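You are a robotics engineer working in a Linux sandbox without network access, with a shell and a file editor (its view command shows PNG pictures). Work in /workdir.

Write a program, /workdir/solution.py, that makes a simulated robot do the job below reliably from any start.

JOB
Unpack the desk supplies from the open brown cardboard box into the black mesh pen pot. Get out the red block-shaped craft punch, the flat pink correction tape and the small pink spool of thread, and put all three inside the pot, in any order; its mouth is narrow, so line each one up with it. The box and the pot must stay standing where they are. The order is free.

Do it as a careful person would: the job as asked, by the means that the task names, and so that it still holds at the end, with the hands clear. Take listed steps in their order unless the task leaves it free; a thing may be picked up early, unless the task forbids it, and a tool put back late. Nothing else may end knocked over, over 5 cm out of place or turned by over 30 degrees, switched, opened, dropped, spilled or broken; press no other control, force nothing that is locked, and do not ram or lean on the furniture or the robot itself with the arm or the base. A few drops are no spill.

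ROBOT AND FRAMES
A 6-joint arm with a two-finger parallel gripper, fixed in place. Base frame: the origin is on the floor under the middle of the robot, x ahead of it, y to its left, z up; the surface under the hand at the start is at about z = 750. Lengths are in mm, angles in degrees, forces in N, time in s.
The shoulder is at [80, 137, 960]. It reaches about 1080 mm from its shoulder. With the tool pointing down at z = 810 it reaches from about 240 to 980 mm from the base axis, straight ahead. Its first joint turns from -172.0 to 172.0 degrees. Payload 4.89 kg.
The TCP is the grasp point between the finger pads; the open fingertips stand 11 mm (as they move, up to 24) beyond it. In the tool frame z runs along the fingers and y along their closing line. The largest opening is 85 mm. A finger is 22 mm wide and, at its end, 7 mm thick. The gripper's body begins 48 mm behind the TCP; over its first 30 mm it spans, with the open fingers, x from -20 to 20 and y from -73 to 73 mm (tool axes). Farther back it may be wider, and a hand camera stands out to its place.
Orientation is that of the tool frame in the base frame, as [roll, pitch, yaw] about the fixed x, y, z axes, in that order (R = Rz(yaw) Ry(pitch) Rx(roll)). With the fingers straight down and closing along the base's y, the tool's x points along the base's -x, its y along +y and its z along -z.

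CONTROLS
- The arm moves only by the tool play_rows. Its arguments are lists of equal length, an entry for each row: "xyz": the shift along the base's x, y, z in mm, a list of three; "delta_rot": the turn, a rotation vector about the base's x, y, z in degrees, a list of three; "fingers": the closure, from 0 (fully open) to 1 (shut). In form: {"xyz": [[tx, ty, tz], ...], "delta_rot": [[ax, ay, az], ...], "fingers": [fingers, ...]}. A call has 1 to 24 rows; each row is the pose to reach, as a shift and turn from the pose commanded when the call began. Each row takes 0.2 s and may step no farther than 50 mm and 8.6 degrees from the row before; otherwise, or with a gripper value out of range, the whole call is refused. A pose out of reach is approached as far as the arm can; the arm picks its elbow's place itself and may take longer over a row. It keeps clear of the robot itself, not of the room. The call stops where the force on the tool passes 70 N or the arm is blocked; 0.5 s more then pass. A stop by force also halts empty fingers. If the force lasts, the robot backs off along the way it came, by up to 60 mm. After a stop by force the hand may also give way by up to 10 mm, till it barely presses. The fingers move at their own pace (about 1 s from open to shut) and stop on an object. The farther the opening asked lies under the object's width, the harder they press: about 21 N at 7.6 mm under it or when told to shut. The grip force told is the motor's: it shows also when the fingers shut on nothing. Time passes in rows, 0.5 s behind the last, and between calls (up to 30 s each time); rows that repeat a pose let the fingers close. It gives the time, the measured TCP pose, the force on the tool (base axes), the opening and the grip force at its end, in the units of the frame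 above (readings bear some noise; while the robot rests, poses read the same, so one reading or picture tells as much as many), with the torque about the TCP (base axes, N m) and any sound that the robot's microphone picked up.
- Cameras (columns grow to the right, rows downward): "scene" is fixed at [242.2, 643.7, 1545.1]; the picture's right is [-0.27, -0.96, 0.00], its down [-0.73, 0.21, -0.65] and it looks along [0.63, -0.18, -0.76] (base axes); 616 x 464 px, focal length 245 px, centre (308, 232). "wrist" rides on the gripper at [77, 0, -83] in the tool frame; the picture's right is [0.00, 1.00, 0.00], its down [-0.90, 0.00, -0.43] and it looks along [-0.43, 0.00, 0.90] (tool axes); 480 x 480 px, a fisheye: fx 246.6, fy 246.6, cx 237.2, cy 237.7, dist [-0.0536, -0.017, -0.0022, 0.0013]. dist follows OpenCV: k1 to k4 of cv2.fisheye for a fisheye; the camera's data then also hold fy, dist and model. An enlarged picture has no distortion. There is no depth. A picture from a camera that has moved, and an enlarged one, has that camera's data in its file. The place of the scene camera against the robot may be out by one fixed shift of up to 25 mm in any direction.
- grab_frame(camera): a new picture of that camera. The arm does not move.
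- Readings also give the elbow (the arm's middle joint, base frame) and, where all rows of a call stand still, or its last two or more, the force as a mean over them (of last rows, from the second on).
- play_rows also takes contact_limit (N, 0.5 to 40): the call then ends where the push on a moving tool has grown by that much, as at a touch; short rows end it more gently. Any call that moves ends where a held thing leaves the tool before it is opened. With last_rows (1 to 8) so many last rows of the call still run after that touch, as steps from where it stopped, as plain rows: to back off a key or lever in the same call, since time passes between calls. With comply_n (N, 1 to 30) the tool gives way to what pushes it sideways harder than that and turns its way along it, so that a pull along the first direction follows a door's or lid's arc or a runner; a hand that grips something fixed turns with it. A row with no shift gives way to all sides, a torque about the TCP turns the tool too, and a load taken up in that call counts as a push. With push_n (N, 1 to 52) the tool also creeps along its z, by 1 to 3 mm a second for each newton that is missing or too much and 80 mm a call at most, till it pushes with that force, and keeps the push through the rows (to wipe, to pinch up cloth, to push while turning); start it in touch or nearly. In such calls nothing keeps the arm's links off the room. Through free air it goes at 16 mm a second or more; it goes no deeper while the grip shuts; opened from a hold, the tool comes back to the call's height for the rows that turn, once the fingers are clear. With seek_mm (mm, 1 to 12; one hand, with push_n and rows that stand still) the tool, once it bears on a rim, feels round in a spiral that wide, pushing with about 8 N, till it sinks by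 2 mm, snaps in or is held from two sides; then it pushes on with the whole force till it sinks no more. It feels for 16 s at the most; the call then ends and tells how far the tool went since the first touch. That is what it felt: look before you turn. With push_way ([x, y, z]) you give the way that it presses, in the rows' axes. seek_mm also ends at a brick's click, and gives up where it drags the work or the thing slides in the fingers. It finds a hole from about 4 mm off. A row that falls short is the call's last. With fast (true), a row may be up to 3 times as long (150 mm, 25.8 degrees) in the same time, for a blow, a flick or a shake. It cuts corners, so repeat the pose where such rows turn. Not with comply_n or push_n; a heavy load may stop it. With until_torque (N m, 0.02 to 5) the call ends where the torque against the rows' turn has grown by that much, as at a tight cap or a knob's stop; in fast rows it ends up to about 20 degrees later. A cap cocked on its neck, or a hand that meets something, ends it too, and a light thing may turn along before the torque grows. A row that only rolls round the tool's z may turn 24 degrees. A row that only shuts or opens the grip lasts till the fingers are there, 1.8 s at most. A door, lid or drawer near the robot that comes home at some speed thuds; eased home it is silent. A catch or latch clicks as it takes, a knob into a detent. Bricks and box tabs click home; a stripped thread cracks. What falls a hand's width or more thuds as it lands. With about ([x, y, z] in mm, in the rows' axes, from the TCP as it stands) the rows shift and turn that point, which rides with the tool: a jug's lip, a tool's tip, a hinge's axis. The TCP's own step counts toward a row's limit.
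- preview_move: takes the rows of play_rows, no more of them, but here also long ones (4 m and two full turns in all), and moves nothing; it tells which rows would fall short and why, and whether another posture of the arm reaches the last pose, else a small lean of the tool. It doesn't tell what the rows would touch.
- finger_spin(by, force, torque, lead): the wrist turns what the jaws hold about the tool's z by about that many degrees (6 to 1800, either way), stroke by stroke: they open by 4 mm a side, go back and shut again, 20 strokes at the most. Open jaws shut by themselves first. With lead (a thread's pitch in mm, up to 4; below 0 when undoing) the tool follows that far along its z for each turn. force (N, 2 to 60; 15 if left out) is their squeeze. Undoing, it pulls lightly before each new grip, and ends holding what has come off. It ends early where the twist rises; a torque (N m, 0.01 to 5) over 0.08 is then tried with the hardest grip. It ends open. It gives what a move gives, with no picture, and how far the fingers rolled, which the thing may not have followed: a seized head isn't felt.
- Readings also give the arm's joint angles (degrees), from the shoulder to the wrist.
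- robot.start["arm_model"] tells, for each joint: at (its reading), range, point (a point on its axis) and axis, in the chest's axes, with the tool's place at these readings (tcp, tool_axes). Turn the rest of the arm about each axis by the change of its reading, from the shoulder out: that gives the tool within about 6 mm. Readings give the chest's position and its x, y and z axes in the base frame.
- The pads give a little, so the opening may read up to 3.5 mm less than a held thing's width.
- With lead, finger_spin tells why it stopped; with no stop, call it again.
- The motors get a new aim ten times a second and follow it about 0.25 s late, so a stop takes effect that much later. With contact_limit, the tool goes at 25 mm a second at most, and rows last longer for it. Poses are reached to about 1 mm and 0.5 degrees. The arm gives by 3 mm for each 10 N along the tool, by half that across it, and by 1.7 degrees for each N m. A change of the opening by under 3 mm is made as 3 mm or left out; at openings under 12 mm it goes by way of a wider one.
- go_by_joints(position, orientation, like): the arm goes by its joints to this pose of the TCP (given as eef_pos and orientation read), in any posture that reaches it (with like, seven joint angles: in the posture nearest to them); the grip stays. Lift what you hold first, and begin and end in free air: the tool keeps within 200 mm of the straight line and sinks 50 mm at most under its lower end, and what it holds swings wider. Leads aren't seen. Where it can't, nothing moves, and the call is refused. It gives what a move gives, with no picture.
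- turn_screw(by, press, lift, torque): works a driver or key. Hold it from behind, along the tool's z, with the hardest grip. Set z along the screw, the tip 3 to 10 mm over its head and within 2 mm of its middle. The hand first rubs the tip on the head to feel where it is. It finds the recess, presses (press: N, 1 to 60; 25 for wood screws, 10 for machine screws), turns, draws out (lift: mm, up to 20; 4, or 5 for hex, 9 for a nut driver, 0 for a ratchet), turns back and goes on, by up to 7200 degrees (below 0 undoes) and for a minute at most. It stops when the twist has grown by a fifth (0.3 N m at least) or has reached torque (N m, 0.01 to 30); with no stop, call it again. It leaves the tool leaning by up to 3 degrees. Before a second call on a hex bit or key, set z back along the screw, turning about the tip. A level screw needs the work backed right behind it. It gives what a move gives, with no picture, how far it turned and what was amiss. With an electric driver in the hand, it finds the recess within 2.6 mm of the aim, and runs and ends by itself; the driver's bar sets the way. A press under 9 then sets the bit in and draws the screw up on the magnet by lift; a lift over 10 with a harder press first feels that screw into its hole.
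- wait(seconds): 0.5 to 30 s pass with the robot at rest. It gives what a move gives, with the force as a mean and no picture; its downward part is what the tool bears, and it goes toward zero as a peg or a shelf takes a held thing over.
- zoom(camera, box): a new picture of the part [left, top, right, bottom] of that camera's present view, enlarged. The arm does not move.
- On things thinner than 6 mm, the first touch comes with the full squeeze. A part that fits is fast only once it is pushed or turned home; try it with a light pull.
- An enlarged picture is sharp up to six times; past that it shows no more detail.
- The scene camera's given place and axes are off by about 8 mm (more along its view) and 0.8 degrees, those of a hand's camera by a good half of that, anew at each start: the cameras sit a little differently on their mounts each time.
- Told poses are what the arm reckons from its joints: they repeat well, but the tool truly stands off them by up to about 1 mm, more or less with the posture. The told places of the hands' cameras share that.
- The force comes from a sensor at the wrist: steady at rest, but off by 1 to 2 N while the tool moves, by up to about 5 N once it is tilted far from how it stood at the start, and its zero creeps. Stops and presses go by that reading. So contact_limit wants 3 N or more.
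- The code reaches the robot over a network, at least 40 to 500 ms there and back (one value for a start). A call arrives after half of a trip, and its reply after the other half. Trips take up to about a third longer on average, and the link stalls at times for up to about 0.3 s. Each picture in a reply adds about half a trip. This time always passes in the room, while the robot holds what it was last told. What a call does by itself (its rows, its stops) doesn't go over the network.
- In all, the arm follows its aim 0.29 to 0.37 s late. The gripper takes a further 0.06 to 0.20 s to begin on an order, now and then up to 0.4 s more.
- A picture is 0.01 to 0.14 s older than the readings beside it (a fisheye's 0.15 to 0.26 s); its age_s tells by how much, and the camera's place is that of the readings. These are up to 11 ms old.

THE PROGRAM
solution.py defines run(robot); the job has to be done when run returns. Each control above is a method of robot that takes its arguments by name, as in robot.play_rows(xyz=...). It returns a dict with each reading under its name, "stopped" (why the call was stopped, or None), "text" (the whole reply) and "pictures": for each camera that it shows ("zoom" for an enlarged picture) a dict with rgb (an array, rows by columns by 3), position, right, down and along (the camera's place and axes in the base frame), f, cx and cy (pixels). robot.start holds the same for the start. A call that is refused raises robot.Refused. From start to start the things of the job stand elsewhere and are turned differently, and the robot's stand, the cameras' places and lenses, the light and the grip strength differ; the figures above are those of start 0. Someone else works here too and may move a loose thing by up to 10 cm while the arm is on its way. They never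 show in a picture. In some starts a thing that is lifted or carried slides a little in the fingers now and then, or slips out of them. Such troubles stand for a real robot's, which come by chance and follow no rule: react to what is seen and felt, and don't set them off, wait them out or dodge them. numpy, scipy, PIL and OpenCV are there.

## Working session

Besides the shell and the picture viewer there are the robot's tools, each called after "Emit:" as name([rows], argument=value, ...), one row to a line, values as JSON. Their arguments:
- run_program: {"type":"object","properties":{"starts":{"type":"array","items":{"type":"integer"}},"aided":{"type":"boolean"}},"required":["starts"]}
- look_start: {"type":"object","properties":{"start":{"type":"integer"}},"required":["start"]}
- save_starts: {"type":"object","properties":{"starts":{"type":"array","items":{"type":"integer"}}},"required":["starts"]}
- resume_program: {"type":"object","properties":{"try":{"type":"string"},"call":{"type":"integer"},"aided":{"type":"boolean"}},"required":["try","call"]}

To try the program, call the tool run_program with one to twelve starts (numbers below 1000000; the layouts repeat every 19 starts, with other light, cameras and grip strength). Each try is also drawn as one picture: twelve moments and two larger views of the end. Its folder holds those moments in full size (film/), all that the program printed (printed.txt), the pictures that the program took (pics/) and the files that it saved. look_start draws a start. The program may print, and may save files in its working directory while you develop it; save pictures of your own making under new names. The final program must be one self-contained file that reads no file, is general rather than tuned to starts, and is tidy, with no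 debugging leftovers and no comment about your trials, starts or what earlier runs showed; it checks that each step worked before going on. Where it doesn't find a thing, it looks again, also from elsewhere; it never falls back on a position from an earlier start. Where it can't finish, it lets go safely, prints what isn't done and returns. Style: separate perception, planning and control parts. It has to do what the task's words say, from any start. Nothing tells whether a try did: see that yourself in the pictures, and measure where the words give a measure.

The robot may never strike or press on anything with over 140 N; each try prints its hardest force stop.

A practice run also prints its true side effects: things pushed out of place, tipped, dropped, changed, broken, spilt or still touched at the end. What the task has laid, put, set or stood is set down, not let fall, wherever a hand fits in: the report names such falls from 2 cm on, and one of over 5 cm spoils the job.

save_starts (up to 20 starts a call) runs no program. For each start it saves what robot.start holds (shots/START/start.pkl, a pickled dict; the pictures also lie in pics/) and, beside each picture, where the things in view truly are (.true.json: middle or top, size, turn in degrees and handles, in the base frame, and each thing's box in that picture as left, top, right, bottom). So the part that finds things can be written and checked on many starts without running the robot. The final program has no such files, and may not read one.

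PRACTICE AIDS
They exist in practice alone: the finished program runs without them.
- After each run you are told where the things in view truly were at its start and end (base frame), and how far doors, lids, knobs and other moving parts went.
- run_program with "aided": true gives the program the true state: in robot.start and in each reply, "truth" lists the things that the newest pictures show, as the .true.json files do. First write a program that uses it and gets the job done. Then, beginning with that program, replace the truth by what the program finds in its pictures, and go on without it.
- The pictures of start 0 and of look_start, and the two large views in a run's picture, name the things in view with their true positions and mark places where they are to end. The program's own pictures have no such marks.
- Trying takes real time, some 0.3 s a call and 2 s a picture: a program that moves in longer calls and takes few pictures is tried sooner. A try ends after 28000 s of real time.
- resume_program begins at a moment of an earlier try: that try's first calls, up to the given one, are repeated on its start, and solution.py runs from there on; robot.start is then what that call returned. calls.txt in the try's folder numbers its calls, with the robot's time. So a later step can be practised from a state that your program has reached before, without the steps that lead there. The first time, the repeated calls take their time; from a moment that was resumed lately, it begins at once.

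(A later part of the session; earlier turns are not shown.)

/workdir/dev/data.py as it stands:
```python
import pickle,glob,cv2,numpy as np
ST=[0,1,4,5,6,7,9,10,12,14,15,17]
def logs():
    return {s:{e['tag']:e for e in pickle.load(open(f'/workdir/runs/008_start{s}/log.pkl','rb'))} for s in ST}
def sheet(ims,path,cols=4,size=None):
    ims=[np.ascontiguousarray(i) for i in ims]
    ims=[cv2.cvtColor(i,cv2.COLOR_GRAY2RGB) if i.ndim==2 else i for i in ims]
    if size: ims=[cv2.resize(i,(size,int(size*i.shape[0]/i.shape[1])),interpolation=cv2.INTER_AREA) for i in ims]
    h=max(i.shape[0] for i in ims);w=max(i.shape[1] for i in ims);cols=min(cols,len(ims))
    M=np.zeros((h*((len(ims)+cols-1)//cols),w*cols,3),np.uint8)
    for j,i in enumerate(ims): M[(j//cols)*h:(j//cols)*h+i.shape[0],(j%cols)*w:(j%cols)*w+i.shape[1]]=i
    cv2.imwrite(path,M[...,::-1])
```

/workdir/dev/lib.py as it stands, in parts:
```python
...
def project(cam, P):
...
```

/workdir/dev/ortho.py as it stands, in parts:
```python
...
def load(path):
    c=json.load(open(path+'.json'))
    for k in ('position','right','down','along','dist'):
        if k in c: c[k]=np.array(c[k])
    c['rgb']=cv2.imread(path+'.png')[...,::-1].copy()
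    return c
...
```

```bash
mkdir -p /workdir/dev/src && cd /workdir/dev && cat > src/a_models.py <<'EOF'
"""Unpack a craft punch, a correction tape and a thread spool from a box into a pen pot.

The file has four parts: models (sizes and shapes), perception (the wrist camera),
planning (grasps and insertions that keep clear of things) and control (the robot and the job).
Lengths are in mm, angles in degrees and poses are 4 x 4 matrices in the base frame.
"""
from dataclasses import dataclass, field
from itertools import product

import cv2
import numpy as np
from scipy.ndimage import map_coordinates
from scipy.signal import fftconvolve
from scipy.spatial.transform import Rotation

# ======================================================================================
# Models
# ======================================================================================

TABLE_Z = 750.0
BOX_HALF = np.array([95.5, 155.5])
BOX_WALL = 3.0
BOX_FLOOR_Z = TABLE_Z + BOX_WALL
BOX_RIM_Z = TABLE_Z + 116.0
POT_INNER, POT_OUTER = 37.0, 41.0
POT_FLOOR_Z = TABLE_Z + 4.0
POT_RIM_Z = TABLE_Z + 98.0
MAX_OPENING = 85.0
PINCH_DEPTH = 7.0       # a thing is pinched this far behind the fingertips


def pose(position=(0, 0, 0), rotation=None):
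    matrix = np.eye(4)
    matrix[:3, 3] = position
    if rotation is not None:
        matrix[:3, :3] = rotation
    return matrix


def turn(axis, angle):
    """The rotation matrix about the axis 'x', 'y' or 'z'."""
    c, s = np.cos(np.radians(angle)), np.sin(np.radians(angle))
    i, j = {"x": (1, 2), "y": (2, 0), "z": (0, 1)}[axis]
    matrix = np.eye(3)
    matrix[[i, i, j, j], [i, j, i, j]] = c, -s, s, c
    return matrix


def small_motion(values):
    """The pose made of a shift and a rotation vector."""
    return pose(values[:3], cv2.Rodrigues(np.radians(values[3:6]))[0])


def moved(frame, points):
    return np.asarray(points, float) @ frame[:3, :3].T + frame[:3, 3]


def heading_of(vector):
    return float(np.degrees(np.arctan2(vector[1], vector[0])))


def direction(heading):
    return np.array([np.cos(np.radians(heading)), np.sin(np.radians(heading)), 0.0])


def block(xs, ys, zs):
    return np.array(list(product(xs, ys, zs)), float)


def prism(outline, levels):
    return np.array([(x, y, z) for x, y in outline for z in levels], float)


def circle(radius, count=24):
    return [radius * direction(a)[:2] for a in np.arange(count) * 360 / count]


def rounded_block(centre, size, radius):
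    rays = np.array([d for d in product((0, 1), repeat=3) if any(d)], float)
    corner = np.array(size) / 2 - radius + radius * rays / np.linalg.norm(rays, axis=1)[:, None]
    return np.vstack([centre + corner * signs for signs in product((1, -1), repeat=3)])


def rod(radius, start, end):
    """A cylinder along x."""
    return prism(circle(radius), (start, end))[:, [2, 0, 1]]


CAMERA_IN_TOOL = pose((77.0, 0.0, -82.8), turn("y", -25.49) @ turn("z", 90))


def fingertip_z(opening):
    """How far the fingertips stand beyond the TCP; they swing on an arc as they close."""
    return np.sqrt(57.5 ** 2 - (opening / 2 - 5.7) ** 2) - 33.0


def pad_parts(opening):
    tip = fingertip_z(opening)
    return [block((-11, 11), (side * opening / 2, side * (opening / 2 + 7.2)), (tip - 37.5, tip - 0.5))
            for side in (1, -1)]


def finger_parts(opening):
    """The finger backs, the linkages and the palm as convex parts in the tool frame."""
    half, tip = opening / 2, fingertip_z(opening)
    swing = np.radians(32.8) - np.arcsin((half - 5.7) / 57.5)
    knee_y, knee_z = 30.6 + 31.7 * np.cos(swing), -84.0 + 31.7 * np.sin(swing)
    profiles = (
        (8.0, [(half + 7, tip - 3), (half + 12, tip - 7), (half + 14, tip - 20),
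               (half + 14, tip - 45), (half + 7, tip - 45)]),
        (19.5, [(half + 1, tip - 43), (half + 7, tip - 38), (half + 13, tip - 43), (22, -80), (6, -78)]),
        (14.0, [(half + 12, tip - 38), (half + 31, tip - 47), (knee_y + 8, knee_z + 2),
                (knee_y + 6, knee_z - 7), (30, -95), (half + 7, tip - 50)]))
    parts = [np.array([(x, side * y, z) for y, z in profile for x in (-depth, depth)])
             for depth, profile in profiles for side in (1, -1)]
    return parts + [block((-30, 30), (-19, 19), (-100, -70)), prism(circle(38), (-140, -90))]


@dataclass(frozen=True, eq=False)
class Item:
    """A thing to unpack. Its x axis is the long one; it is best gripped across its y axis."""
    name: str
    colour: str
    parts: tuple            # convex parts, each a set of points
    size: tuple             # of the body that the fingers take, centred on the origin
    rests: tuple            # (rotation, the turns about the vertical to try) for each way to lie
    grips: tuple            # the axes across which it may be put into the pot, best first
    sink: float             # how far under its middle the fingertips should reach
    pitch: tuple            # the best slope of its long axis in the pot's mouth, and the leeway
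    height: float           # what it adds to the pile in the pot
    round: bool = False
    points: np.ndarray = field(init=False)

    def __post_init__(self):
        object.__setattr__(self, "points", np.vstack(self.parts))


FLAT, FLIPPED = np.eye(3), turn("x", 180)
QUARTERS, HALVES = (0, 90, 180, 270), (0, 180)

PUNCH = Item(
    "craft punch", "red",
    (rounded_block((0, 0, 0), (50, 34, 25), 3.5), rounded_block((-2, 0, 17), (40, 27, 18), 3.5)),
    size=(50, 34, 25),
    rests=((FLAT, QUARTERS), (FLIPPED, QUARTERS), (turn("x", 90), QUARTERS), (turn("x", -90), QUARTERS),
           (turn("y", 90), QUARTERS)),
    grips=(1, 0), sink=-1.0, pitch=(0, 12), height=38.0)

TAPE = Item(
    "correction tape", "pink",
    (prism([(-37, 2), (-35.5, 9), (-32, 14.5), (-26, 17.5), (-19, 18.3), (-1, 18), (13, 17), (20, 14),
            (24, 9), (25.7, 2), (24.5, -5), (20, -11), (13, -14.5), (-1, -17), (-16, -17.8), (-26, -15),
            (-33, -8)], (-6, 6)),
     prism([(21, 9.5), (36.5, 6), (36.5, 0), (21, 2.5)], (-3, 3)),
     prism([(15, 19), (32, 13), (37, 3), (15, 10)], (-3, 3))),
    size=(74, 35.5, 14),
    rests=((FLAT, HALVES), (FLIPPED, HALVES), (turn("x", 90), HALVES), (turn("x", -90), HALVES)),
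    grips=(1, 2), sink=4.0, pitch=(32, 6), height=14.0)

SPOOL = Item(
    "thread spool", "thread",
    (rod(14, -21.5, -18.5), rod(12.7, -18.5, 18.5), rod(14, 18.5, 21.5)),
    size=(43, 28, 28),
    rests=((turn("y", 90), (0,)), (FLAT, (0, 45, 90, 135))),
    grips=(1,), sink=4.0, pitch=(0, 30), height=28.0, round=True)

# The widest base goes in first; the tape then lies flat on it and the spool on the tape.
ITEMS = (PUNCH, TAPE, SPOOL)

BOX_SHAPE = block((-BOX_HALF[0], BOX_HALF[0]), (-BOX_HALF[1], BOX_HALF[1]), (TABLE_Z, BOX_RIM_Z))


def box_pose(x, y, heading):
    return pose((x, y, 0), turn("z", heading))


def in_box(box, point, margin=0.0):
    return bool(np.all(np.abs(moved(np.linalg.inv(box), point)[:2]) < BOX_HALF + margin))
EOF
cat > t_col.py <<'EOF'
exec(open('src/a_models.py').read())
from data import *; from calib_ref import adj; from lib import project
ref=pickle.load(open('ref.pkl','rb')); L=logs()
def tpose(it,T):
    t=T[it.name]; c=np.array(t['centre'],float)
    if it is PUNCH: return pose([c[0],c[1],765.5],turn('z',t['yaw']+90))
    if it is TAPE: return pose(c+direction(t['yaw']+23),turn('z',t['yaw']+23))
    return pose([c[0],c[1],774.5],turn('y',90))
if __name__=='__main__':
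  ims=[]
  for s in ST:
    e=L[s]['fingers85']; c=adj(e['cam'],ref[s]); T={t['name']:t for t in e['truth']}
    f=cv2.GaussianBlur(c['rgb'].astype(np.float32),(0,0),.8); r,g,b=f.transpose(2,0,1)
    yel=(g-b)/(r+8); red=(r-g)/(r+8); out=f'{s:2d} '
    allm=np.zeros((480,480),np.uint8)
    im=cv2.resize(c['rgb'],None,fx=3,fy=3,interpolation=cv2.INTER_CUBIC)
    for it in ITEMS:
        m=np.zeros((480,480),np.uint8)
        for p in it.parts:
            u=project(c,moved(tpose(it,T),p)); h=cv2.convexHull(u.astype(np.float32))
            cv2.fillConvexPoly(m,np.round(h).astype(np.int32),1)
            cv2.polylines(im,[(((h+.5)*3-.5)*16).astype(np.int32)],True,(0,255,0),1,cv2.LINE_AA,4)
        allm|=m; m=cv2.erode(m,np.ones((5,5)))>0
        out+=f' {it.name[:4]} y{np.percentile(yel[m],[2,50,98]).round(2)} r{np.percentile(red[m],[2,50,98]).round(2)}'
    m=cv2.dilate(allm,np.ones((9,9)))==0; m[190:]=0; m[:15]=0
    out+=f' card y{np.percentile(yel[m],[.5,50,99.5]).round(2)} r{np.percentile(red[m],[.5,50,99.5]).round(2)}'
    print(out); ims.append(im[230:600,130:1330])
  sheet([ims[i] for i in (0,1,4,10)],'/tmp/a.png',1)
EOF
python3 t_col.py
```

```text
 0  craf y[0.01 0.03 0.14] r[0.27 0.66 0.82] corr y[-0.12 -0.07  0.04] r[0.17 0.31 0.38] thre y[0.   0.02 0.09] r[0.01 0.03 0.48] card y[0.23 0.27 0.3 ] r[0.21 0.23 0.31]
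 1  craf y[0.01 0.02 0.15] r[0.23 0.66 0.81] corr y[-0.12 -0.06  0.03] r[0.15 0.28 0.37] thre y[-0.    0.01  0.1 ] r[-0.    0.02  0.48] card y[0.23 0.27 0.31] r[0.2  0.22 0.29]
 4  craf y[0.01 0.02 0.15] r[0.25 0.66 0.8 ] corr y[-0.11 -0.07  0.02] r[0.17 0.28 0.36] thre y[-0.01  0.01  0.09] r[-0.    0.03  0.48] card y[0.22 0.26 0.29] r[0.22 0.25 0.3 ]
 5  craf y[-0.01 -0.    0.13] r[0.25 0.67 0.82] corr y[-0.16 -0.11 -0.01] r[0.18 0.32 0.39] thre y[-0.01  0.01  0.07] r[-0.    0.04  0.51] card y[0.2  0.23 0.27] r[0.22 0.24 0.31]
 6  craf y[0.01 0.04 0.17] r[0.18 0.66 0.82] corr y[-0.09 -0.04  0.09] r[0.17 0.3  0.37] thre y[-0.01  0.01  0.11] r[-0.    0.04  0.5 ] card y[0.23 0.28 0.31] r[0.23 0.26 0.34]
 7  craf y[0.   0.03 0.14] r[0.33 0.66 0.83] corr y[-0.11 -0.06  0.07] r[0.19 0.31 0.38] thre y[0.01 0.03 0.08] r[0.02 0.06 0.51] card y[0.22 0.26 0.29] r[0.23 0.26 0.34]
 9  craf y[-0.    0.02  0.14] r[0.27 0.66 0.83] corr y[-0.13 -0.07  0.05] r[0.19 0.31 0.4 ] thre y[-0.    0.01  0.08] r[0.   0.04 0.5 ] card y[0.21 0.25 0.28] r[0.24 0.27 0.34]
10  craf y[0.02 0.04 0.15] r[0.2  0.67 0.84] corr y[-0.08 -0.02  0.14] r[0.2  0.35 0.42] thre y[0.03 0.06 0.14] r[-0.    0.07  0.54] card y[0.24 0.28 0.31] r[0.27 0.29 0.36]
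12  craf y[-0.01  0.01  0.15] r[0.15 0.64 0.82] corr y[-0.15 -0.1   0.01] r[0.15 0.27 0.34] thre y[-0.03  0.    0.05] r[-0.    0.02  0.48] card y[0.21 0.25 0.29] r[0.19 0.22 0.3 ]
14  craf y[-0.    0.01  0.16] r[0.24 0.67 0.83] corr y[-0.13 -0.08  0.04] r[0.18 0.3  0.37] thre y[-0.02  0.    0.05] r[0.01 0.03 0.51] card y[0.2  0.24 0.28] r[0.22 0.25 0.32]
15  craf y[0.02 0.03 0.14] r[0.32 0.66 0.81] corr y[-0.1  -0.04  0.11] r[0.17 0.3  0.37] thre y[-0.    0.02  0.12] r[-0.01  0.02  0.51] card y[0.23 0.29 0.32] r[0.2  0.23 0.33]
17  craf y[-0.    0.01  0.15] r[0.19 0.64 0.81] corr y[-0.13 -0.08  0.04] r[0.15 0.29 0.36] thre y[0.01 0.02 0.08] r[0.02 0.04 0.51] card y[0.21 0.25 0.28] r[0.21 0.23 0.31]
```

View /tmp/a.png

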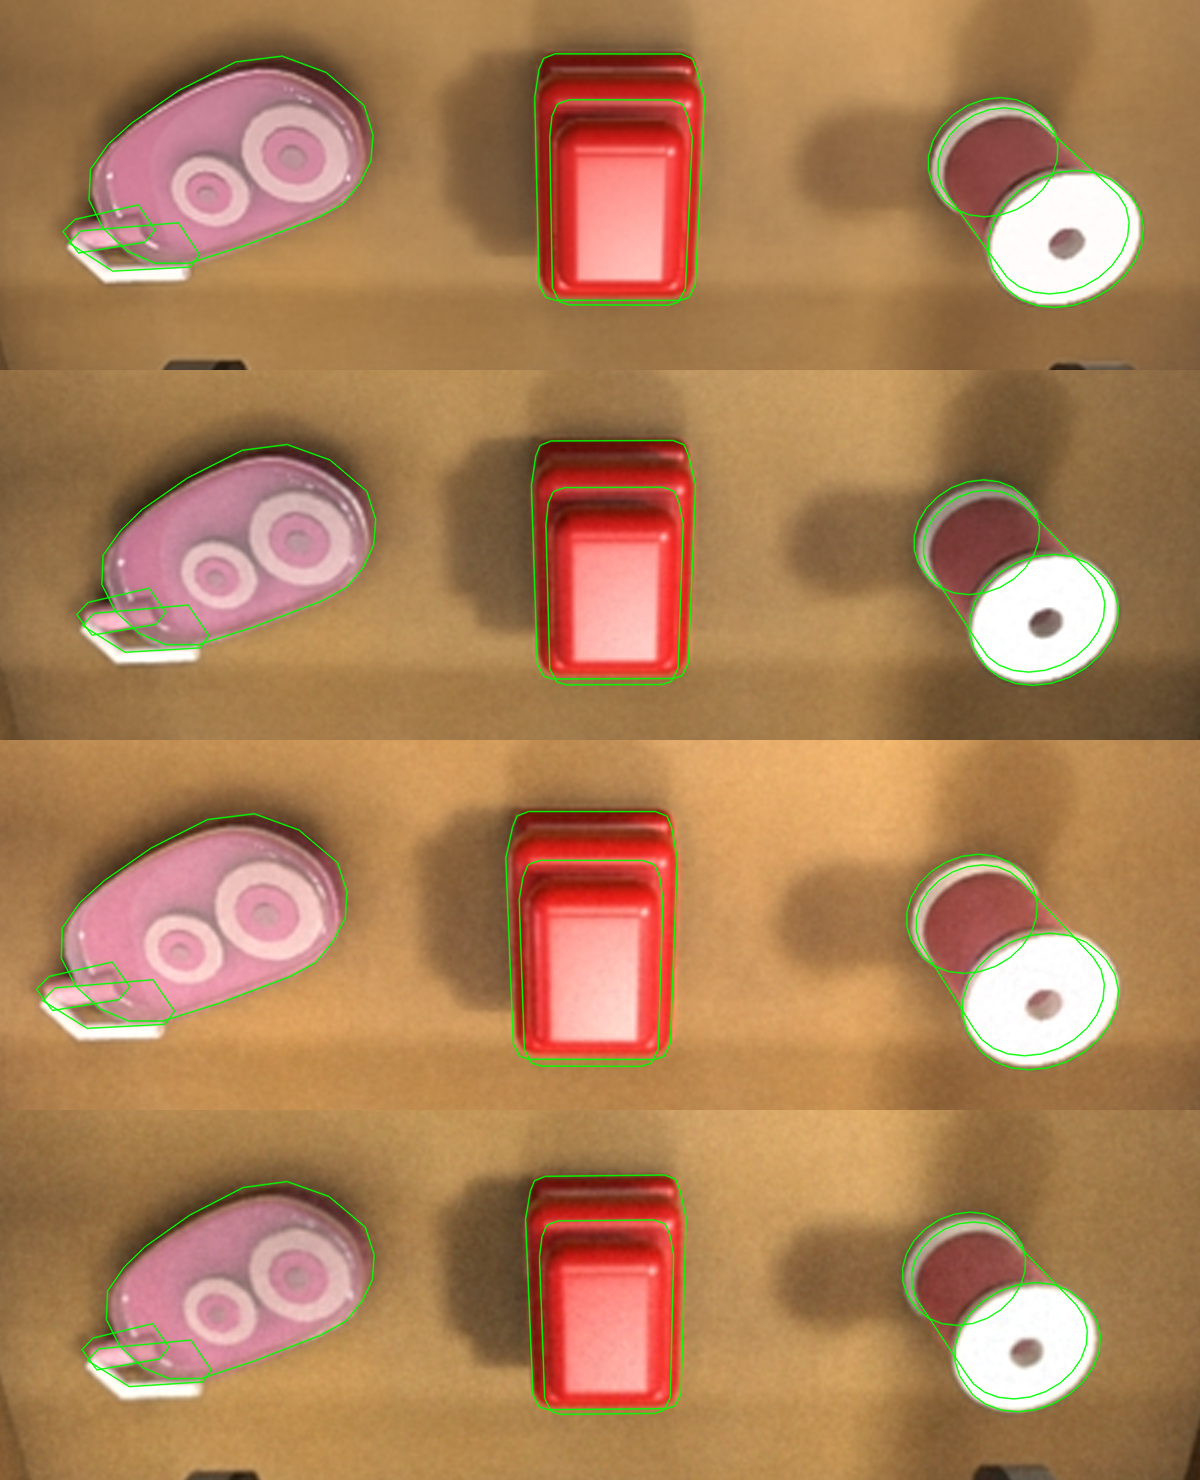

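```bash
cd /workdir/dev && cat > src/b_perception.py <<'EOF'


# ======================================================================================
# Perception
# ======================================================================================

CARDBOARD_HUE = np.array([1.0, 0.755, 0.49])
GOOD_FIT = 0.55         # the share of an outline that must lie on edges in the picture
GOOD_RING = 0.25        # likewise for the pot's rim


def undistorted(picture, size=800):
    """A fisheye picture as a pinhole picture with the same axes, and the pixels that it fills."""
    x, y = (np.indices((size, size))[::-1] - (size - 1) / 2) / picture["f"]
    radius = np.hypot(x, y)
    angle = np.arctan(radius)
    bent = angle * np.polyval([*picture["dist"][::-1], 1.0], angle ** 2)
    u = picture["cx"] + picture["f"] * x * bent / radius
    v = picture["cy"] + picture["fy"] * y * bent / radius
    rgb = cv2.remap(picture["rgb"], u.astype(np.float32), v.astype(np.float32), cv2.INTER_CUBIC)
    rows, columns = picture["rgb"].shape[:2]
    return rgb, (angle < 1.08) & (u > 1) & (v > 1) & (u < columns - 2) & (v < rows - 2)


def grown(mask, pixels):
    """The mask dilated by so many pixels, or eroded if they are negative."""
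    disc = cv2.getStructuringElement(cv2.MORPH_ELLIPSE, (2 * abs(pixels) + 1,) * 2)
    return (cv2.dilate if pixels > 0 else cv2.erode)(mask.astype(np.uint8), disc) > 0


def filled(mask):
    contours, _ = cv2.findContours(mask.astype(np.uint8), cv2.RETR_EXTERNAL, cv2.CHAIN_APPROX_SIMPLE)
    return cv2.drawContours(np.zeros(mask.shape, np.uint8), contours, -1, 1, cv2.FILLED) > 0


def blobs(mask):
    """The connected parts of a mask as (area, centroid, mask), the largest first."""
    count, labels, stats, centroids = cv2.connectedComponentsWithStats(mask.astype(np.uint8))
    for k in sorted(range(1, count), key=lambda k: -stats[k, cv2.CC_STAT_AREA]):
        yield stats[k, cv2.CC_STAT_AREA], centroids[k], labels == k


@dataclass
class Calibration:
    """How the wrist camera truly sits on its mount, and the gains that undo its colour cast."""
    mount: np.ndarray = field(default_factory=pose)
    gains: np.ndarray = field(default_factory=lambda: np.ones(3))


class View:
    """A picture of the wrist camera with its geometry and its colour classes."""

    def __init__(self, picture, opening, calibration):
        self.picture, self.opening, self.focal = picture, opening, picture["f"]
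        if picture.get("model") == "fisheye":
            rgb, self.valid = undistorted(picture)
            self.centre = (np.array(self.valid.shape) - 1) / 2
        else:
            rgb, self.valid = picture["rgb"], np.ones(picture["rgb"].shape[:2], bool)
            self.centre = np.array([picture["cx"], picture["cy"]])
        left, _, right = np.linalg.svd(np.column_stack([picture[k] for k in ("right", "down", "along")]))
        self.told = pose(picture["position"], left @ right)
        self.tool = self.told @ np.linalg.inv(CAMERA_IN_TOOL)
        self.pose = self.told @ calibration.mount
        self.inverse = np.linalg.inv(self.pose)
        self.rgb = cv2.GaussianBlur(rgb.astype(np.float32), (0, 0), 0.8) * calibration.gains.astype(np.float32)

        r, g, b = self.rgb.transpose(2, 0, 1)
        red, yellow = (r - g) / (r + 8), (g - b) / (r + 8)
        self.cardboard = (yellow > 0.16) & (red > 0.12) & (red < 0.5) & (r > 30)
        self.reddish = (red > 0.14) & (yellow < 0.16 + 0.1 * red) & (r > 35) & ~self.cardboard
        self.white = (np.abs(red) <= 0.14) & (np.abs(yellow) < 0.14) & (g > 115)
        self.colours = {"red": self.reddish & (red > 0.6),
                        "pink": self.reddish & (yellow < -0.02) & (red < 0.48),
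                        "thread": self.white | (self.reddish & (np.abs(red - 0.48) < 0.12) & (yellow > -0.03))}

    def pixels(self, in_camera):
        return self.centre + self.focal * in_camera[:, :2] / np.maximum(in_camera[:, 2:], 5.0)

    def project(self, points):
        return self.pixels(moved(self.inverse, points))

    def on_level(self, pixels, z):
        """Where the rays of some pixels meet the level z."""
        flat = (np.asarray(pixels) - self.centre) / self.focal
        rays = flat @ self.pose[:3, :2].T + self.pose[:3, 2]
        return self.pose[:3, 3] + rays * (z - self.pose[2, 3]) / np.minimum(rays[..., 2:], -1e-3)

    def scale_at(self, point):
        """Pixels to the millimetre."""
        return self.focal / max(moved(self.inverse, point)[2], 20.0)

    def mask_of(self, parts, frame):
        mask = np.zeros(self.valid.shape, np.uint8)
        for part in parts:
            corners = np.clip(self.project(moved(frame, part)), -2e4, 2e4)
            cv2.fillConvexPoly(mask, cv2.convexHull(np.round(corners).astype(np.int32)), 1)
        return mask > 0

    def clear_of_hand(self):
        hand = self.mask_of(pad_parts(self.opening) + finger_parts(self.opening), self.tool)
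        return self.valid & ~grown(hand, int(self.focal / 70))

    def through_opening(self, box):
        """The pixels that look into the box."""
        if self.pose[2, 3] < BOX_RIM_Z:
            return np.ones_like(self.valid)
        at_rim = self.on_level(np.indices(self.valid.shape)[::-1].transpose(1, 2, 0), BOX_RIM_Z)
        return np.all(np.abs(moved(np.linalg.inv(box), at_rim)[..., :2]) < BOX_HALF - BOX_WALL, axis=-1)


class Silhouette:
    """A mask of things in a view, as the signed distance to its edge, and where it can be trusted."""

    def __init__(self, view, mask, known):
        self.view, self.mask, self.known = view, mask & known, known
        outside, inside = (cv2.distanceTransform((~m).astype(np.uint8), cv2.DIST_L2, 5)
                           for m in (self.mask, ~mask & known))
        distance = np.clip(np.where(mask, 0.5 - inside, outside - 0.5), -200, 200)
        self.distance = cv2.GaussianBlur(distance, (0, 0), 0.8)
        self.trust = grown(known, -2).astype(np.float32)

    def read(self, pixels):
        """The distance to the edge and the trust in it at some pixels."""
        return (map_coordinates(layer, pixels.T[::-1], order=1) for layer in (self.distance, self.trust))


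@dataclass
class Shape:
    """Convex parts whose joint outline should lie on the edge of a silhouette."""
    silhouette: Silhouette
    parts: list
    to_camera: object       # gives the parts' pose in the camera frame from the unknowns
    covers: list = ()       # further parts that only hide some of the outline

    def compare(self, unknowns):
        """For points along the outline: their misfit in mm, its trust and its slopes in the unknowns."""
        view, parts = self.silhouette.view, [*self.parts, *self.covers]
        points = np.vstack(parts)
        in_camera = moved(self.to_camera(unknowns), points)
        corners = view.pixels(in_camera)
        first, second, share, normals = outline_of(corners, [len(part) for part in parts], len(self.parts))

        def along_outline(values):
            return values[first] * (1 - share) + values[second] * share

        pixels = along_outline(corners)
        misfit, trust = self.silhouette.read(pixels)
        nudged = (along_outline(view.pixels(moved(self.to_camera(unknowns + step), points)))
                  for step in 0.1 * np.eye(len(unknowns)))
        slopes = np.column_stack([np.sum((p - pixels) * normals, axis=1) / 0.1 for p in nudged])
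        size = along_outline(np.maximum(in_camera[:, 2:], 5.0)) / view.focal
        return misfit * size[:, 0], trust, slopes * size


def outline_of(corners, counts, shown):
    """Samples the outline of overlapping convex parts: two corners, the share between them, the normal."""
    hulls = []
    for start, count in zip(np.cumsum([0, *counts]), counts):
        ring = start + cv2.convexHull(corners[start:start + count].astype(np.float32), returnPoints=False)[:, 0]
        edges = corners[np.roll(ring, -1)] - corners[ring]
        lengths = np.linalg.norm(edges, axis=1) + 1e-9
        hulls.append((ring, lengths, edges[:, ::-1] * (1, -1) / lengths[:, None]))
    spacing = max(2.0, sum(lengths.sum() for _, lengths, _ in hulls[:shown]) / 300)
    samples = []
    for k, (ring, lengths, normals) in enumerate(hulls[:shown]):
        ends = np.cumsum(lengths)
        run = np.arange(0, ends[-1], spacing)
        edge = np.searchsorted(ends, run)
        share = (1 - (ends[edge] - run) / lengths[edge])[:, None]
        first, second = ring[edge], np.roll(ring, -1)[edge]
        pixels = corners[first] * (1 - share) + corners[second] * share
        free = np.ones(len(run), bool)
        for j, (other, _, sides) in enumerate(hulls):
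            if j != k:
                beyond = np.max(pixels @ sides.T - np.sum(corners[other] * sides, axis=1), axis=1)
                free &= beyond > (0.0 if j < shown else 5.0)
        samples.append((first[free], second[free], share[free], normals[edge][free]))
    return (np.concatenate(column) for column in zip(*samples))


def fit_shapes(shapes, start, spread, reach=8.0, tolerance=1.0):
    """Moves shapes onto their silhouettes; gives the unknowns and the share of the outline that fits.

    spread is how far each unknown is expected to lie from its start, reach the first misfit that counts.
    """
    unknowns, stiffness = np.array(start, float), 1 / np.square(np.asarray(spread, float))
    for scale in [*np.geomspace(reach, tolerance / 2, 9), *[tolerance / 2] * 4]:
        misfit, trust, slopes = (np.concatenate(c) for c in zip(*(s.compare(unknowns) for s in shapes)))
        weights = trust / (1 + (misfit / scale) ** 2) ** 2
        normal = slopes.T @ (slopes * weights[:, None]) + np.diag(stiffness)
        unknowns -= np.linalg.solve(normal, slopes.T @ (weights * misfit) + stiffness * (unknowns - start))
    fitting = np.sum(trust / (1 + (misfit / tolerance) ** 2))
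    return unknowns, float(fitting / max(trust.sum(), 0.3 * len(trust), 1.0))


def box_shape(view, to_camera):
    """The box's outline against the largest patch of cardboard, or None if there is no such patch."""
    known = view.clear_of_hand()
    for area, _, patch in blobs(grown(grown(view.cardboard & known, -1), 1)):
        if area > 2000:
            return Shape(Silhouette(view, filled(grown(grown(patch, 2), -2)), known), [BOX_SHAPE], to_camera)
    return None


def find_box(view):
    """The box's pose, or None."""
    shape = box_shape(view, lambda x: view.inverse @ box_pose(*x))
    if shape is None:
        return None
    seen = view.on_level(np.argwhere(shape.silhouette.mask)[::20, ::-1], BOX_RIM_Z - 20)
    middle = np.median(seen[:, :2], axis=0)
    fits = [fit_shapes([shape], (*middle, heading), (100, 100, 40), reach=60, tolerance=3.0)
            for heading in (0, 45, 90, -45)]
    place, quality = max(fits, key=lambda fit: fit[1])
    return box_pose(*place[:2], (place[2] + 90) % 180 - 90) if quality > 0.5 else None


def colour_gains(view):
    """The gains that give the cardboard its usual hue."""
    colour = np.median(view.rgb[view.cardboard & view.valid], axis=0)
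    gains = CARDBOARD_HUE / colour
    return gains / gains.mean()


def find_mount(finger_views, box_views, box):
    """The camera's true place on its mount, from the pads against cardboard and the box's outline."""
    def in_camera(view, x, frame):
        return np.linalg.inv(view.told @ small_motion(x)) @ frame

    pads = [Shape(Silhouette(v, ~v.cardboard, v.valid), pad_parts(v.opening),
                  lambda x, v=v: in_camera(v, x, v.tool), finger_parts(v.opening)[:6]) for v in finger_views]
    rims = [box_shape(v, lambda x, v=v: in_camera(v, x, box @ box_pose(*x[6:]))) for v in box_views]
    spread = (10, 10, 10, 0.7, 0.7, 0.7, 30, 30, 5)
    starts = [np.r_[x, y, np.zeros(7)] for x, y in ((0, 0), (5, 5), (-5, 5), (5, -5), (-5, -5))]
    rough, _ = max((fit_shapes(pads, s, spread, tolerance=0.6) for s in starts), key=lambda fit: fit[1])
    fine, quality = fit_shapes(pads + [rim for rim in rims if rim], rough, spread, reach=6.0)
    return small_motion(fine) if quality > GOOD_FIT else None


def things_in(view, box=None):
    """The silhouette of the loose things in the box, or else of those against the dark table."""
    known = view.clear_of_hand()
    if box is None:
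        mask = view.reddish | view.white
    else:
        mask, known = ~view.cardboard, known & view.through_opening(box)
    return Silhouette(view, filled(grown(grown(mask & known, 1), -1)), known)


def colour_share(silhouette, item, place):
    """How much of what is seen of the item at this place has the item's colour."""
    seen = silhouette.view.mask_of(item.parts, place) & silhouette.known
    return np.count_nonzero(seen & silhouette.view.colours[item.colour]) / max(np.count_nonzero(seen), 1)


def track_item(silhouette, item, place, reach=8.0):
    """Fits a resting item from a guess of its pose; gives the pose and the quality of the fit."""
    def shifted(x):
        return pose(place[:3, 3] + (x[0], x[1], 0), turn("z", x[2]) @ place[:3, :3])

    shape = Shape(silhouette, item.parts, lambda x: silhouette.view.inverse @ shifted(x))
    shift, quality = fit_shapes([shape], np.zeros(3), (20, 20, 30), reach)
    found = shifted(shift)
    return found, quality * min(1.0, colour_share(silhouette, item, found) / 0.3)


def find_item(silhouette, item, floor, allowed):
    """The pose of an item that rests at the level floor where allowed(point), and the fit's quality."""
    view, best = silhouette.view, (None, 0.0)
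    patches = grown(grown(view.colours[item.colour] & silhouette.mask, 2), -3)
    tried = 0
    for area, centroid, patch in islice(blobs(patches), 40):
        middle = view.on_level(centroid, floor + 12)
        if not (allowed(middle) and 40 < area / view.scale_at(middle) ** 2 < 6000):
            continue
        spread = np.cov(view.on_level(np.argwhere(patch)[:, ::-1], floor + 12)[:, :2].T)
        heading = heading_of(np.linalg.eigh(spread)[1][:, 1])
        for rotation, turns in item.rests:
            height = floor - np.min(item.points @ rotation[2])
            for angle in turns:
                guess = pose(view.on_level(centroid, height), turn("z", heading + angle) @ rotation)
                place, quality = track_item(silhouette, item, guess)
                if quality > best[1] and allowed(place[:3, 3]):
                    best = place, quality
        tried += 1
        if best[1] > 0.75 or tried == 6:
            break
    return best


def find_held(view, item, in_tool):
    """The pose in the tool frame of a held item that may have slid between the pads, and the quality."""
    def slid(x):
        return pose(in_tool[:3, 3] + x[:3], small_motion([0, 0, 0, *x[3:]])[:3, :3] @ in_tool[:3, :3])

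    silhouette = things_in(view)
    shape = Shape(silhouette, item.parts, lambda x: view.inverse @ view.tool @ slid(x))
    starts = [np.array([x, 0, z, 0, 0, 0], float) for x, z in ((0, 0), (0, 7), (7, 0), (-7, 0))]
    fits = [fit_shapes([shape], s, (3, 0.3, 2, 0.7, 3, 2), reach=5.0) for s in starts]
    slide, quality = max(fits, key=lambda fit: fit[1] - 0.005 * np.linalg.norm(fit[0][:3]))
    return slid(slide), quality


def ring_response(view, known, middle, half, step, z, radii):
    """For each centre on a grid round middle, how well edges in the picture follow rings at the level z."""
    margin = int(np.ceil((max(radii) + 3) / step))
    offsets = np.arange(-int(half / step) - margin, int(half / step) + margin + 1) * step
    x, y = np.meshgrid(middle[0] + offsets, middle[1] + offsets, indexing="ij")
    in_camera = moved(view.inverse, np.stack([x.ravel(), y.ravel(), np.full(x.size, z)], axis=1))
    pixels = view.pixels(in_camera).reshape(*x.shape, 2).astype(np.float32)
    shade = cv2.remap(np.log(view.rgb.mean(axis=2) + 15), pixels, None, cv2.INTER_LINEAR, borderMode=cv2.BORDER_REPLICATE)
    seen = cv2.remap(grown(known, -2).astype(np.float32), pixels, None, cv2.INTER_NEAREST)
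    slope_x, slope_y = np.gradient(cv2.GaussianBlur(shade, (0, 0), 0.7), step)
    slope = slope_x + 1j * slope_y
    edges = seen * slope ** 2 / (np.abs(slope) ** 2 + 0.03 ** 2)
    span = np.arange(-margin, margin + 1) * step
    spoke = span[:, None] + 1j * span[None, :]
    ring = sum(np.exp(-0.5 * ((np.abs(spoke) - radius) / (0.8 * step)) ** 2) for radius in radii)
    ring /= ring.sum()
    agreement = fftconvolve(edges, ring * np.exp(-2j * np.angle(spoke)), mode="valid").real
    return agreement / np.maximum(fftconvolve(seen, ring, mode="valid"), 0.45), offsets[margin:-margin]


def find_pot(view, middle, half, hidden=None):
    """The pot's centre within half of middle, from its rim and its base ring, and how clearly it shows."""
    known = view.clear_of_hand() if hidden is None else view.clear_of_hand() & ~hidden
    for half, step, base_weight in ((half, 1.0, 0.4), (3.0, 0.5, 0.0)):
        rim, offsets = ring_response(view, known, middle, half, step, POT_RIM_Z - 1.5, (37.5, 40.7))
        base, _ = ring_response(view, known, middle, half, step, POT_FLOOR_Z + 2, (38.0, 41.0))
        score = rim + base_weight * base
        i, j = np.unravel_index(np.argmax(score), score.shape)
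        peak = np.maximum(score - 0.8 * score[i, j], 0) + 1e-9
        peak *= np.hypot(offsets[:, None] - offsets[i], offsets[None, :] - offsets[j]) < 2.1
        middle = middle[:2] + np.array([peak.sum(axis=1) @ offsets, peak.sum(axis=0) @ offsets]) / peak.sum()
    return middle, float(rim[i, j])
EOF
sed -i 's/from itertools import product/from itertools import islice, product/' src/a_models.py
cat > prog.py <<'EOF'
import glob
for _f in sorted(glob.glob('/workdir/dev/src/*.py')): exec(compile(open(_f).read(),_f,'exec'))
EOF
cat > t_cal.py <<'EOF'
from prog import *
from data import *
import time
ref=pickle.load(open('ref.pkl','rb')); L=logs(); cals={}
def vec(M): return np.r_[M[:3,3],np.degrees(cv2.Rodrigues(M[:3,:3])[0][:,0])]
for s in ST:
    t0=time.time(); cal=Calibration()
    V=lambda tag:View(L[s][tag]['cam'],L[s][tag]['read']['grip_width'],cal)
    v=V('box'); box=find_box(v); cal.gains=colour_gains(v)
    T={t['name']:t for t in L[s]['box']['truth']}
    m=find_mount([V('fingers85'),V('fingers30')],[V('box')],box); m0=find_mount([V('fingers85'),V('fingers30')],[],box)
    R=small_motion(ref[s][:6])
    def err(m):
        E=CAMERA_IN_TOOL@m@np.linalg.inv(R)@np.linalg.inv(CAMERA_IN_TOOL)
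        return np.r_[moved(E,[0,0,16])-[0,0,16],moved(E,[0,0,150])-[0,0,150]].round(1)
    cal.mount=m; cals[s]=cal; b2=find_box(V('box'))
    print(s,(box[:2,3]-T['sachets stock box']['centre'][:2]).round(1),(b2[:2,3]-T['sachets stock box']['centre'][:2]).round(1),round(heading_of(b2[:,0]),1),cal.gains.round(2),err(m),err(m0),round(time.time()-t0,1))
pickle.dump({s:(c.mount,c.gains) for s,c in cals.items()},open('cals.pkl','wb'))
EOF
python3 t_cal.py
```

```text
0 [-4.3  4.2] [-0.3 -0.7] 0.0 [0.96 0.99 1.05] [-1.2  0.1  0.1 -0.3  0.6  0.1] [-1.4  0.4  4.4 -1.8  1.7  4.4] 1.3
1 [2.7 3.7] [-1.4 -1.5] 0.3 [0.97 0.97 1.06] [-1.2  0.1  0.3  0.3  0.4  0.3] [-1.4  0.2  3.6 -0.9  1.1  3.6] 1.1
4 [-2.8  4.9] [ 1.3 -0.1] -0.1 [0.95 1.   1.06] [-1.5 -0.5 -0.1 -1.6 -0.3 -0.1] [-1.5 -0.5  0.6 -1.2  0.6  0.6] 1.0
5 [-5.1  4.3] [ 1.  -0.2] -0.4 [0.97 1.01 1.02] [-1.7 -0.6  0.9 -1.1  0.2  0.9] [-1.6 -0.3  5.2 -1.   1.7  5.2] 1.0
6 [-3.6  6.3] [2.3 1.1] 0.4 [0.93 0.98 1.09] [-1.9 -0.1  0.1 -2.   0.8  0.1] [-1.5 -0.1  2.4 -0.5  1.1  2.4] 1.2
7 [-4.3  5.6] [-0.2 -0.6] 0.2 [0.92 1.   1.08] [-1.3 -1.4  0.7  0.   0.1  0.7] [-1.1 -1.4  4.9  0.8  0.5  4.9] 1.1
9 [ 1.  -1.1] [ 0.2 -1. ] 0.3 [0.91 0.99 1.1 ] [-1.3 -0.7 -1.5 -0.8 -0.6 -1.5] [-1.2 -0.5  2.9 -0.3  0.2  2.9] 1.0Traceback (most recent call last):
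  File "/workdir/dev/t_cal.py", line 11, in <module>
    m=find_mount([V('fingers85'),V('fingers30')],[V('box')],box); m0=find_mount([V('fingers85'),V('fingers30')],[],box)
  File "/workdir/dev/src/b_perception.py", line 237, in find_mount
    fine, quality = fit_shapes(pads + [rim for rim in rims if rim], rough, spread, reach=6.0)
                    ~~~~~~~~~~^^^^^^^^^^^^^^^^^^^^^^^^^^^^^^^^^^^^^^^^^^^^^^^^^^^^^^^^^^^^^^^
  File "/workdir/dev/src/b_perception.py", line 189, in fit_shapes
    misfit, trust, slopes = (np.concatenate(c) for c in zip(*(s.compare(unknowns) for s in shapes)))
                                                        ~~~^^^^^^^^^^^^^^^^^^^^^^^^^^^^^^^^^^^^^^^^
  File "/workdir/dev/src/b_perception.py", line 189, in <genexpr>
    misfit, trust, slopes = (np.concatenate(c) for c in zip(*(s.compare(unknowns) for s in shapes)))
                                                              ~~~~~~~~~^^^^^^^^^^
  File "/workdir/dev/src/b_perception.py", line 140, in compare
    in_camera = moved(self.to_camera(unknowns), points)
                      ~~~~~~~~~~~~~~^^^^^^^^^^
  File "/workdir/dev/src/b_perception.py", line 233, in <lambda>
    rims = [box_shape(v, lambda x, v=v: in_camera(v, x, box @ box_pose(*x[6:]))) for v in box_views]
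                                                        ~~~~^~~~~~~~~~~~~~~~~~
ValueError: matmul: Input operand 0 does not have enough dimensions (has 0, gufunc core with signature (n?,k),(k,m?)->(n?,m?) requires 1)
```

```bash
cd /workdir/dev && cat > dbg.py <<'EOF'
from prog import *
from data import *
def draw(view,items=(),mask=None,k=2,gamma=.7,crop=None):
    """items: (parts, frame, colour)"""
    im=(255*(np.clip(view.rgb,0,255)/255)**gamma).astype(np.uint8)
    im=cv2.resize(im,None,fx=k,fy=k,interpolation=cv2.INTER_CUBIC)
    if mask is not None:
        m=cv2.resize(mask.astype(np.uint8),None,fx=k,fy=k,interpolation=cv2.INTER_NEAREST)
        im[(m>0)&~grown(m,-1)]=(0,0,255)
    for parts,frame,col in items:
        c=view.project(moved(frame,np.vstack(parts)))
        a,b,s,n=outline_of(c,[len(p) for p in parts],len(parts))
        for u in c[a]*(1-s)+c[b]*s:
            if np.abs(u).max()<3000: cv2.circle(im,tuple(np.round((u+.5)*k-.5).astype(int)),1 if k>2 else 0,col,-1)
    if crop is not None:
        c,h=crop; u=np.clip((view.project([c])[0]*k).astype(int),h,im.shape[0]-h); im=im[u[1]-h:u[1]+h,u[0]-h:u[0]+h]
    return im
def vec(M): return np.r_[M[:3,3],np.degrees(cv2.Rodrigues(M[:3,:3])[0][:,0])]
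EOF
cat > t1.py <<'EOF'
from dbg import *
ref=pickle.load(open('ref.pkl','rb')); L=logs(); ims=[]
for s in (10,5):
    cal=Calibration(small_motion(ref[s][:6]))
    V=lambda tag:View(L[s][tag]['cam'],L[s][tag]['read']['grip_width'],cal)
    v=V('box'); cal.gains=colour_gains(v)
    T={t['name']:t for t in L[s]['box']['truth']}
    b=box_pose(*T['sachets stock box']['centre'][:2],0)
    ims.append(draw(v,[([BOX_SHAPE],b,(0,255,0))],box_shape(v,None).silhouette.mask,k=1)[100:600,150:650])
    for tag in ('fingers85','fingers30'):
        v=V(tag); ims.append(draw(v,[(pad_parts(v.opening)+finger_parts(v.opening),v.tool,(0,255,0))],~v.cardboard,k=2)[320:820])
sheet([np.hstack(ims[:2]),np.hstack(ims[3:5]),np.hstack([ims[2][:,230:730],ims[5]])],'/tmp/a.png',1)
EOF
python3 t1.py
```

```text
(no output)
```

View /tmp/a.png

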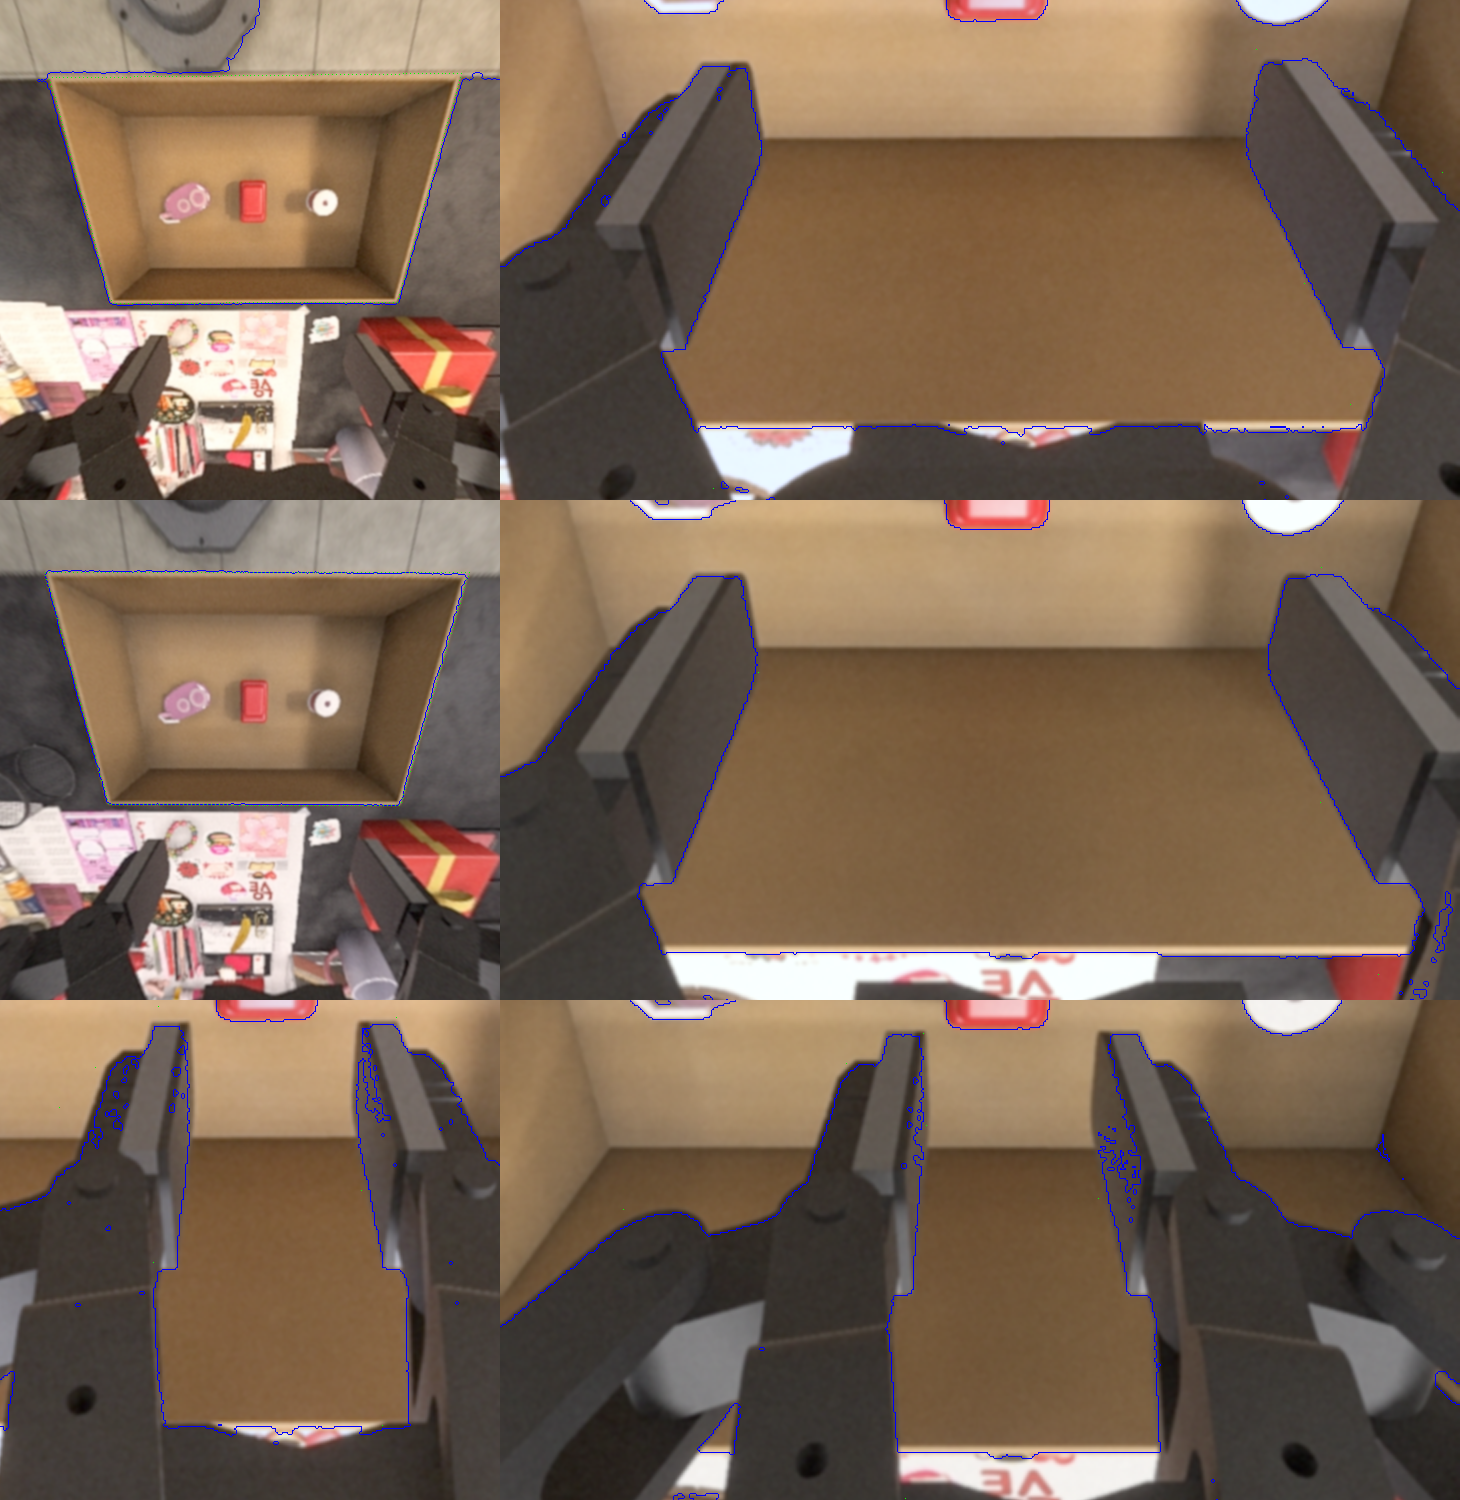

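```bash
cd /workdir/dev && python3 - <<'EOF'
p='src/b_perception.py'; s=open(p).read()
s=s.replace('''        self.cardboard = (yellow > 0.16) & (red > 0.12) & (red < 0.5) & (r > 30)
''','''        self.cardboard = (yellow > 0.16) & (red > 0.14) & (red < 0.5) & (r > 30)
''')
s=s.replace('''    def through_opening(self, box):''','''    def crisp_cardboard(self):
        """The cardboard, cut where its colour has half faded: its true edge against darker things."""
        brown = np.where(self.cardboard, self.rgb[..., 0] - self.rgb[..., 2], 0)
        return brown > 0.5 * cv2.dilate(brown, np.ones((7, 7)))

    def through_opening(self, box):''')
s=s.replace('''    for area, _, patch in blobs(grown(grown(view.cardboard & known, -1), 1)):
        if area > 2000:
            return Shape(Silhouette(view, filled(grown(grown(patch, 2), -2)), known), [BOX_SHAPE], to_camera)
''','''    for area, _, patch in blobs(grown(grown(view.cardboard & known, -1), 1)):
        if area > 2000:
            patch = grown(grown(patch & view.crisp_cardboard(), 3), -3)
            return Shape(Silhouette(view, filled(patch), known), [BOX_SHAPE], to_camera)
''')
s=s.replace('''    colour = np.median(view.rgb[view.cardboard & view.valid], axis=0)
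    gains = CARDBOARD_HUE / colour
''','''    brown = view.cardboard & view.valid & (view.rgb[..., 2] < 0.6 * view.rgb[..., 0])
    if np.count_nonzero(brown) < 2000:
        return np.ones(3)
    gains = CARDBOARD_HUE / np.median(view.rgb[brown], axis=0)
''')
s=s.replace("Silhouette(v, ~v.cardboard, v.valid)","Silhouette(v, ~v.crisp_cardboard(), v.valid)")
open(p,'w').write(s)
EOF
sed -i "s/v=V('box'); box=find_box(v); cal.gains=colour_gains(v)/cal.gains=colour_gains(V('box')); box=find_box(V('box'))/" t_cal.py
sed -i "s/,0 if k>2 else 0/XX/; s/1 if k>2 else 0/1/" dbg.py
sed -i "s/~v.cardboard/~v.crisp_cardboard()/; s/cal.gains=colour_gains(v)/cal.gains=colour_gains(v); v=V('box')/" t1.py; python3 t_cal.py; python3 t1.py
```

```text
0 [-3.3  5. ] [-1. -0.] 0.4 [0.96 0.99 1.05] [-0.7 -0.1 -0.7  0.6  0.7 -0.7] [-0.9  0.1  3.3 -0.9  0.5  3.3] 1.4
1 [3.2 0.1] [-2.5 -2. ] 0.1 [0.96 0.97 1.07] [-0.8  0.1 -0.2  1.3 -0.1 -0.2] [-1.   0.2  3.   0.   1.   3. ] 1.3
4 [-1.3  3.1] [1.5 0.6] 0.1 [0.94 0.99 1.06] [-1.2 -0.6 -0.3 -1.4  0.2 -0.3] [-1.2 -0.6  0.2 -0.7  0.2  0.2] 1.3
5 [-4.1  4.4] [ 0.4 -0.3] -0.0 [0.96 1.01 1.02] [-1.4 -0.8 -0.4 -0.3  0.1 -0.4] [-1.4 -0.7  4.6 -0.9  0.3  4.6] 1.2
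6 [-1.5  4. ] [1.9 1. ] 0.1 [0.93 0.98 1.09] [-1.5 -0.2 -0.3 -1.5  0.5 -0.3] [-1.3 -0.1  1.  -0.2  0.9  1. ] 1.2
7 [-2.4  2.4] [0.1 0.1] -0.0 [0.92 0.99 1.08] [-1.1 -1.4 -0.5  0.1  0.2 -0.5] [-0.8 -1.5  4.2  1.2  0.1  4.2] 1.2
9 [ 2.1 -3. ] [-0.6 -0.7] -0.0 [0.91 0.99 1.1 ] [-1.1 -0.6 -1.2 -0.1 -0.4 -1.2] [-1.  -0.6  2.4  0.3  0.   2.4] 1.1
10 [-1.6 -1.7] [1.6 1.6] -0.1 [0.86 0.98 1.16] [ 0.5 -0.6 -2.2 -0.4  1.5 -2.2] [ 0.8 -0.9  4.7  1.1  0.8  4.7] 1.2
12 [1.8 2.3] [1.6 0. ] 0.0 [0.99 1.   1.01] [-1.6  0.3 -0.6 -1.4  0.2 -0.6] [-1.1  0.3  0.7  1.3  0.3  0.7] 1.3
14 [0.8 0.2] [ 2.  -0.5] -0.2 [0.96 1.01 1.04] [-1.4 -0.6 -0.9 -1.9 -0.5 -0.9] [-1.1 -0.6  1.1 -0.2  0.2  1.1] 1.4
15 [ 5.4 -4.2] [-0.6 -0.9] -0.0 [0.95 0.97 1.07] [-1.3  0.   0.3 -0.3 -0.   0.3] [-1.5  0.   3.9 -1.8  0.5  3.8] 1.3
17 [-0.7 -3.1] [ 1.4 -0.8] -0.5 [0.97 1.   1.03] [-1.7  0.2 -0.7 -1.2 -0.2 -0.7] [-1.4 -0.   3.6  0.1 -1.   3.6] 1.4
```

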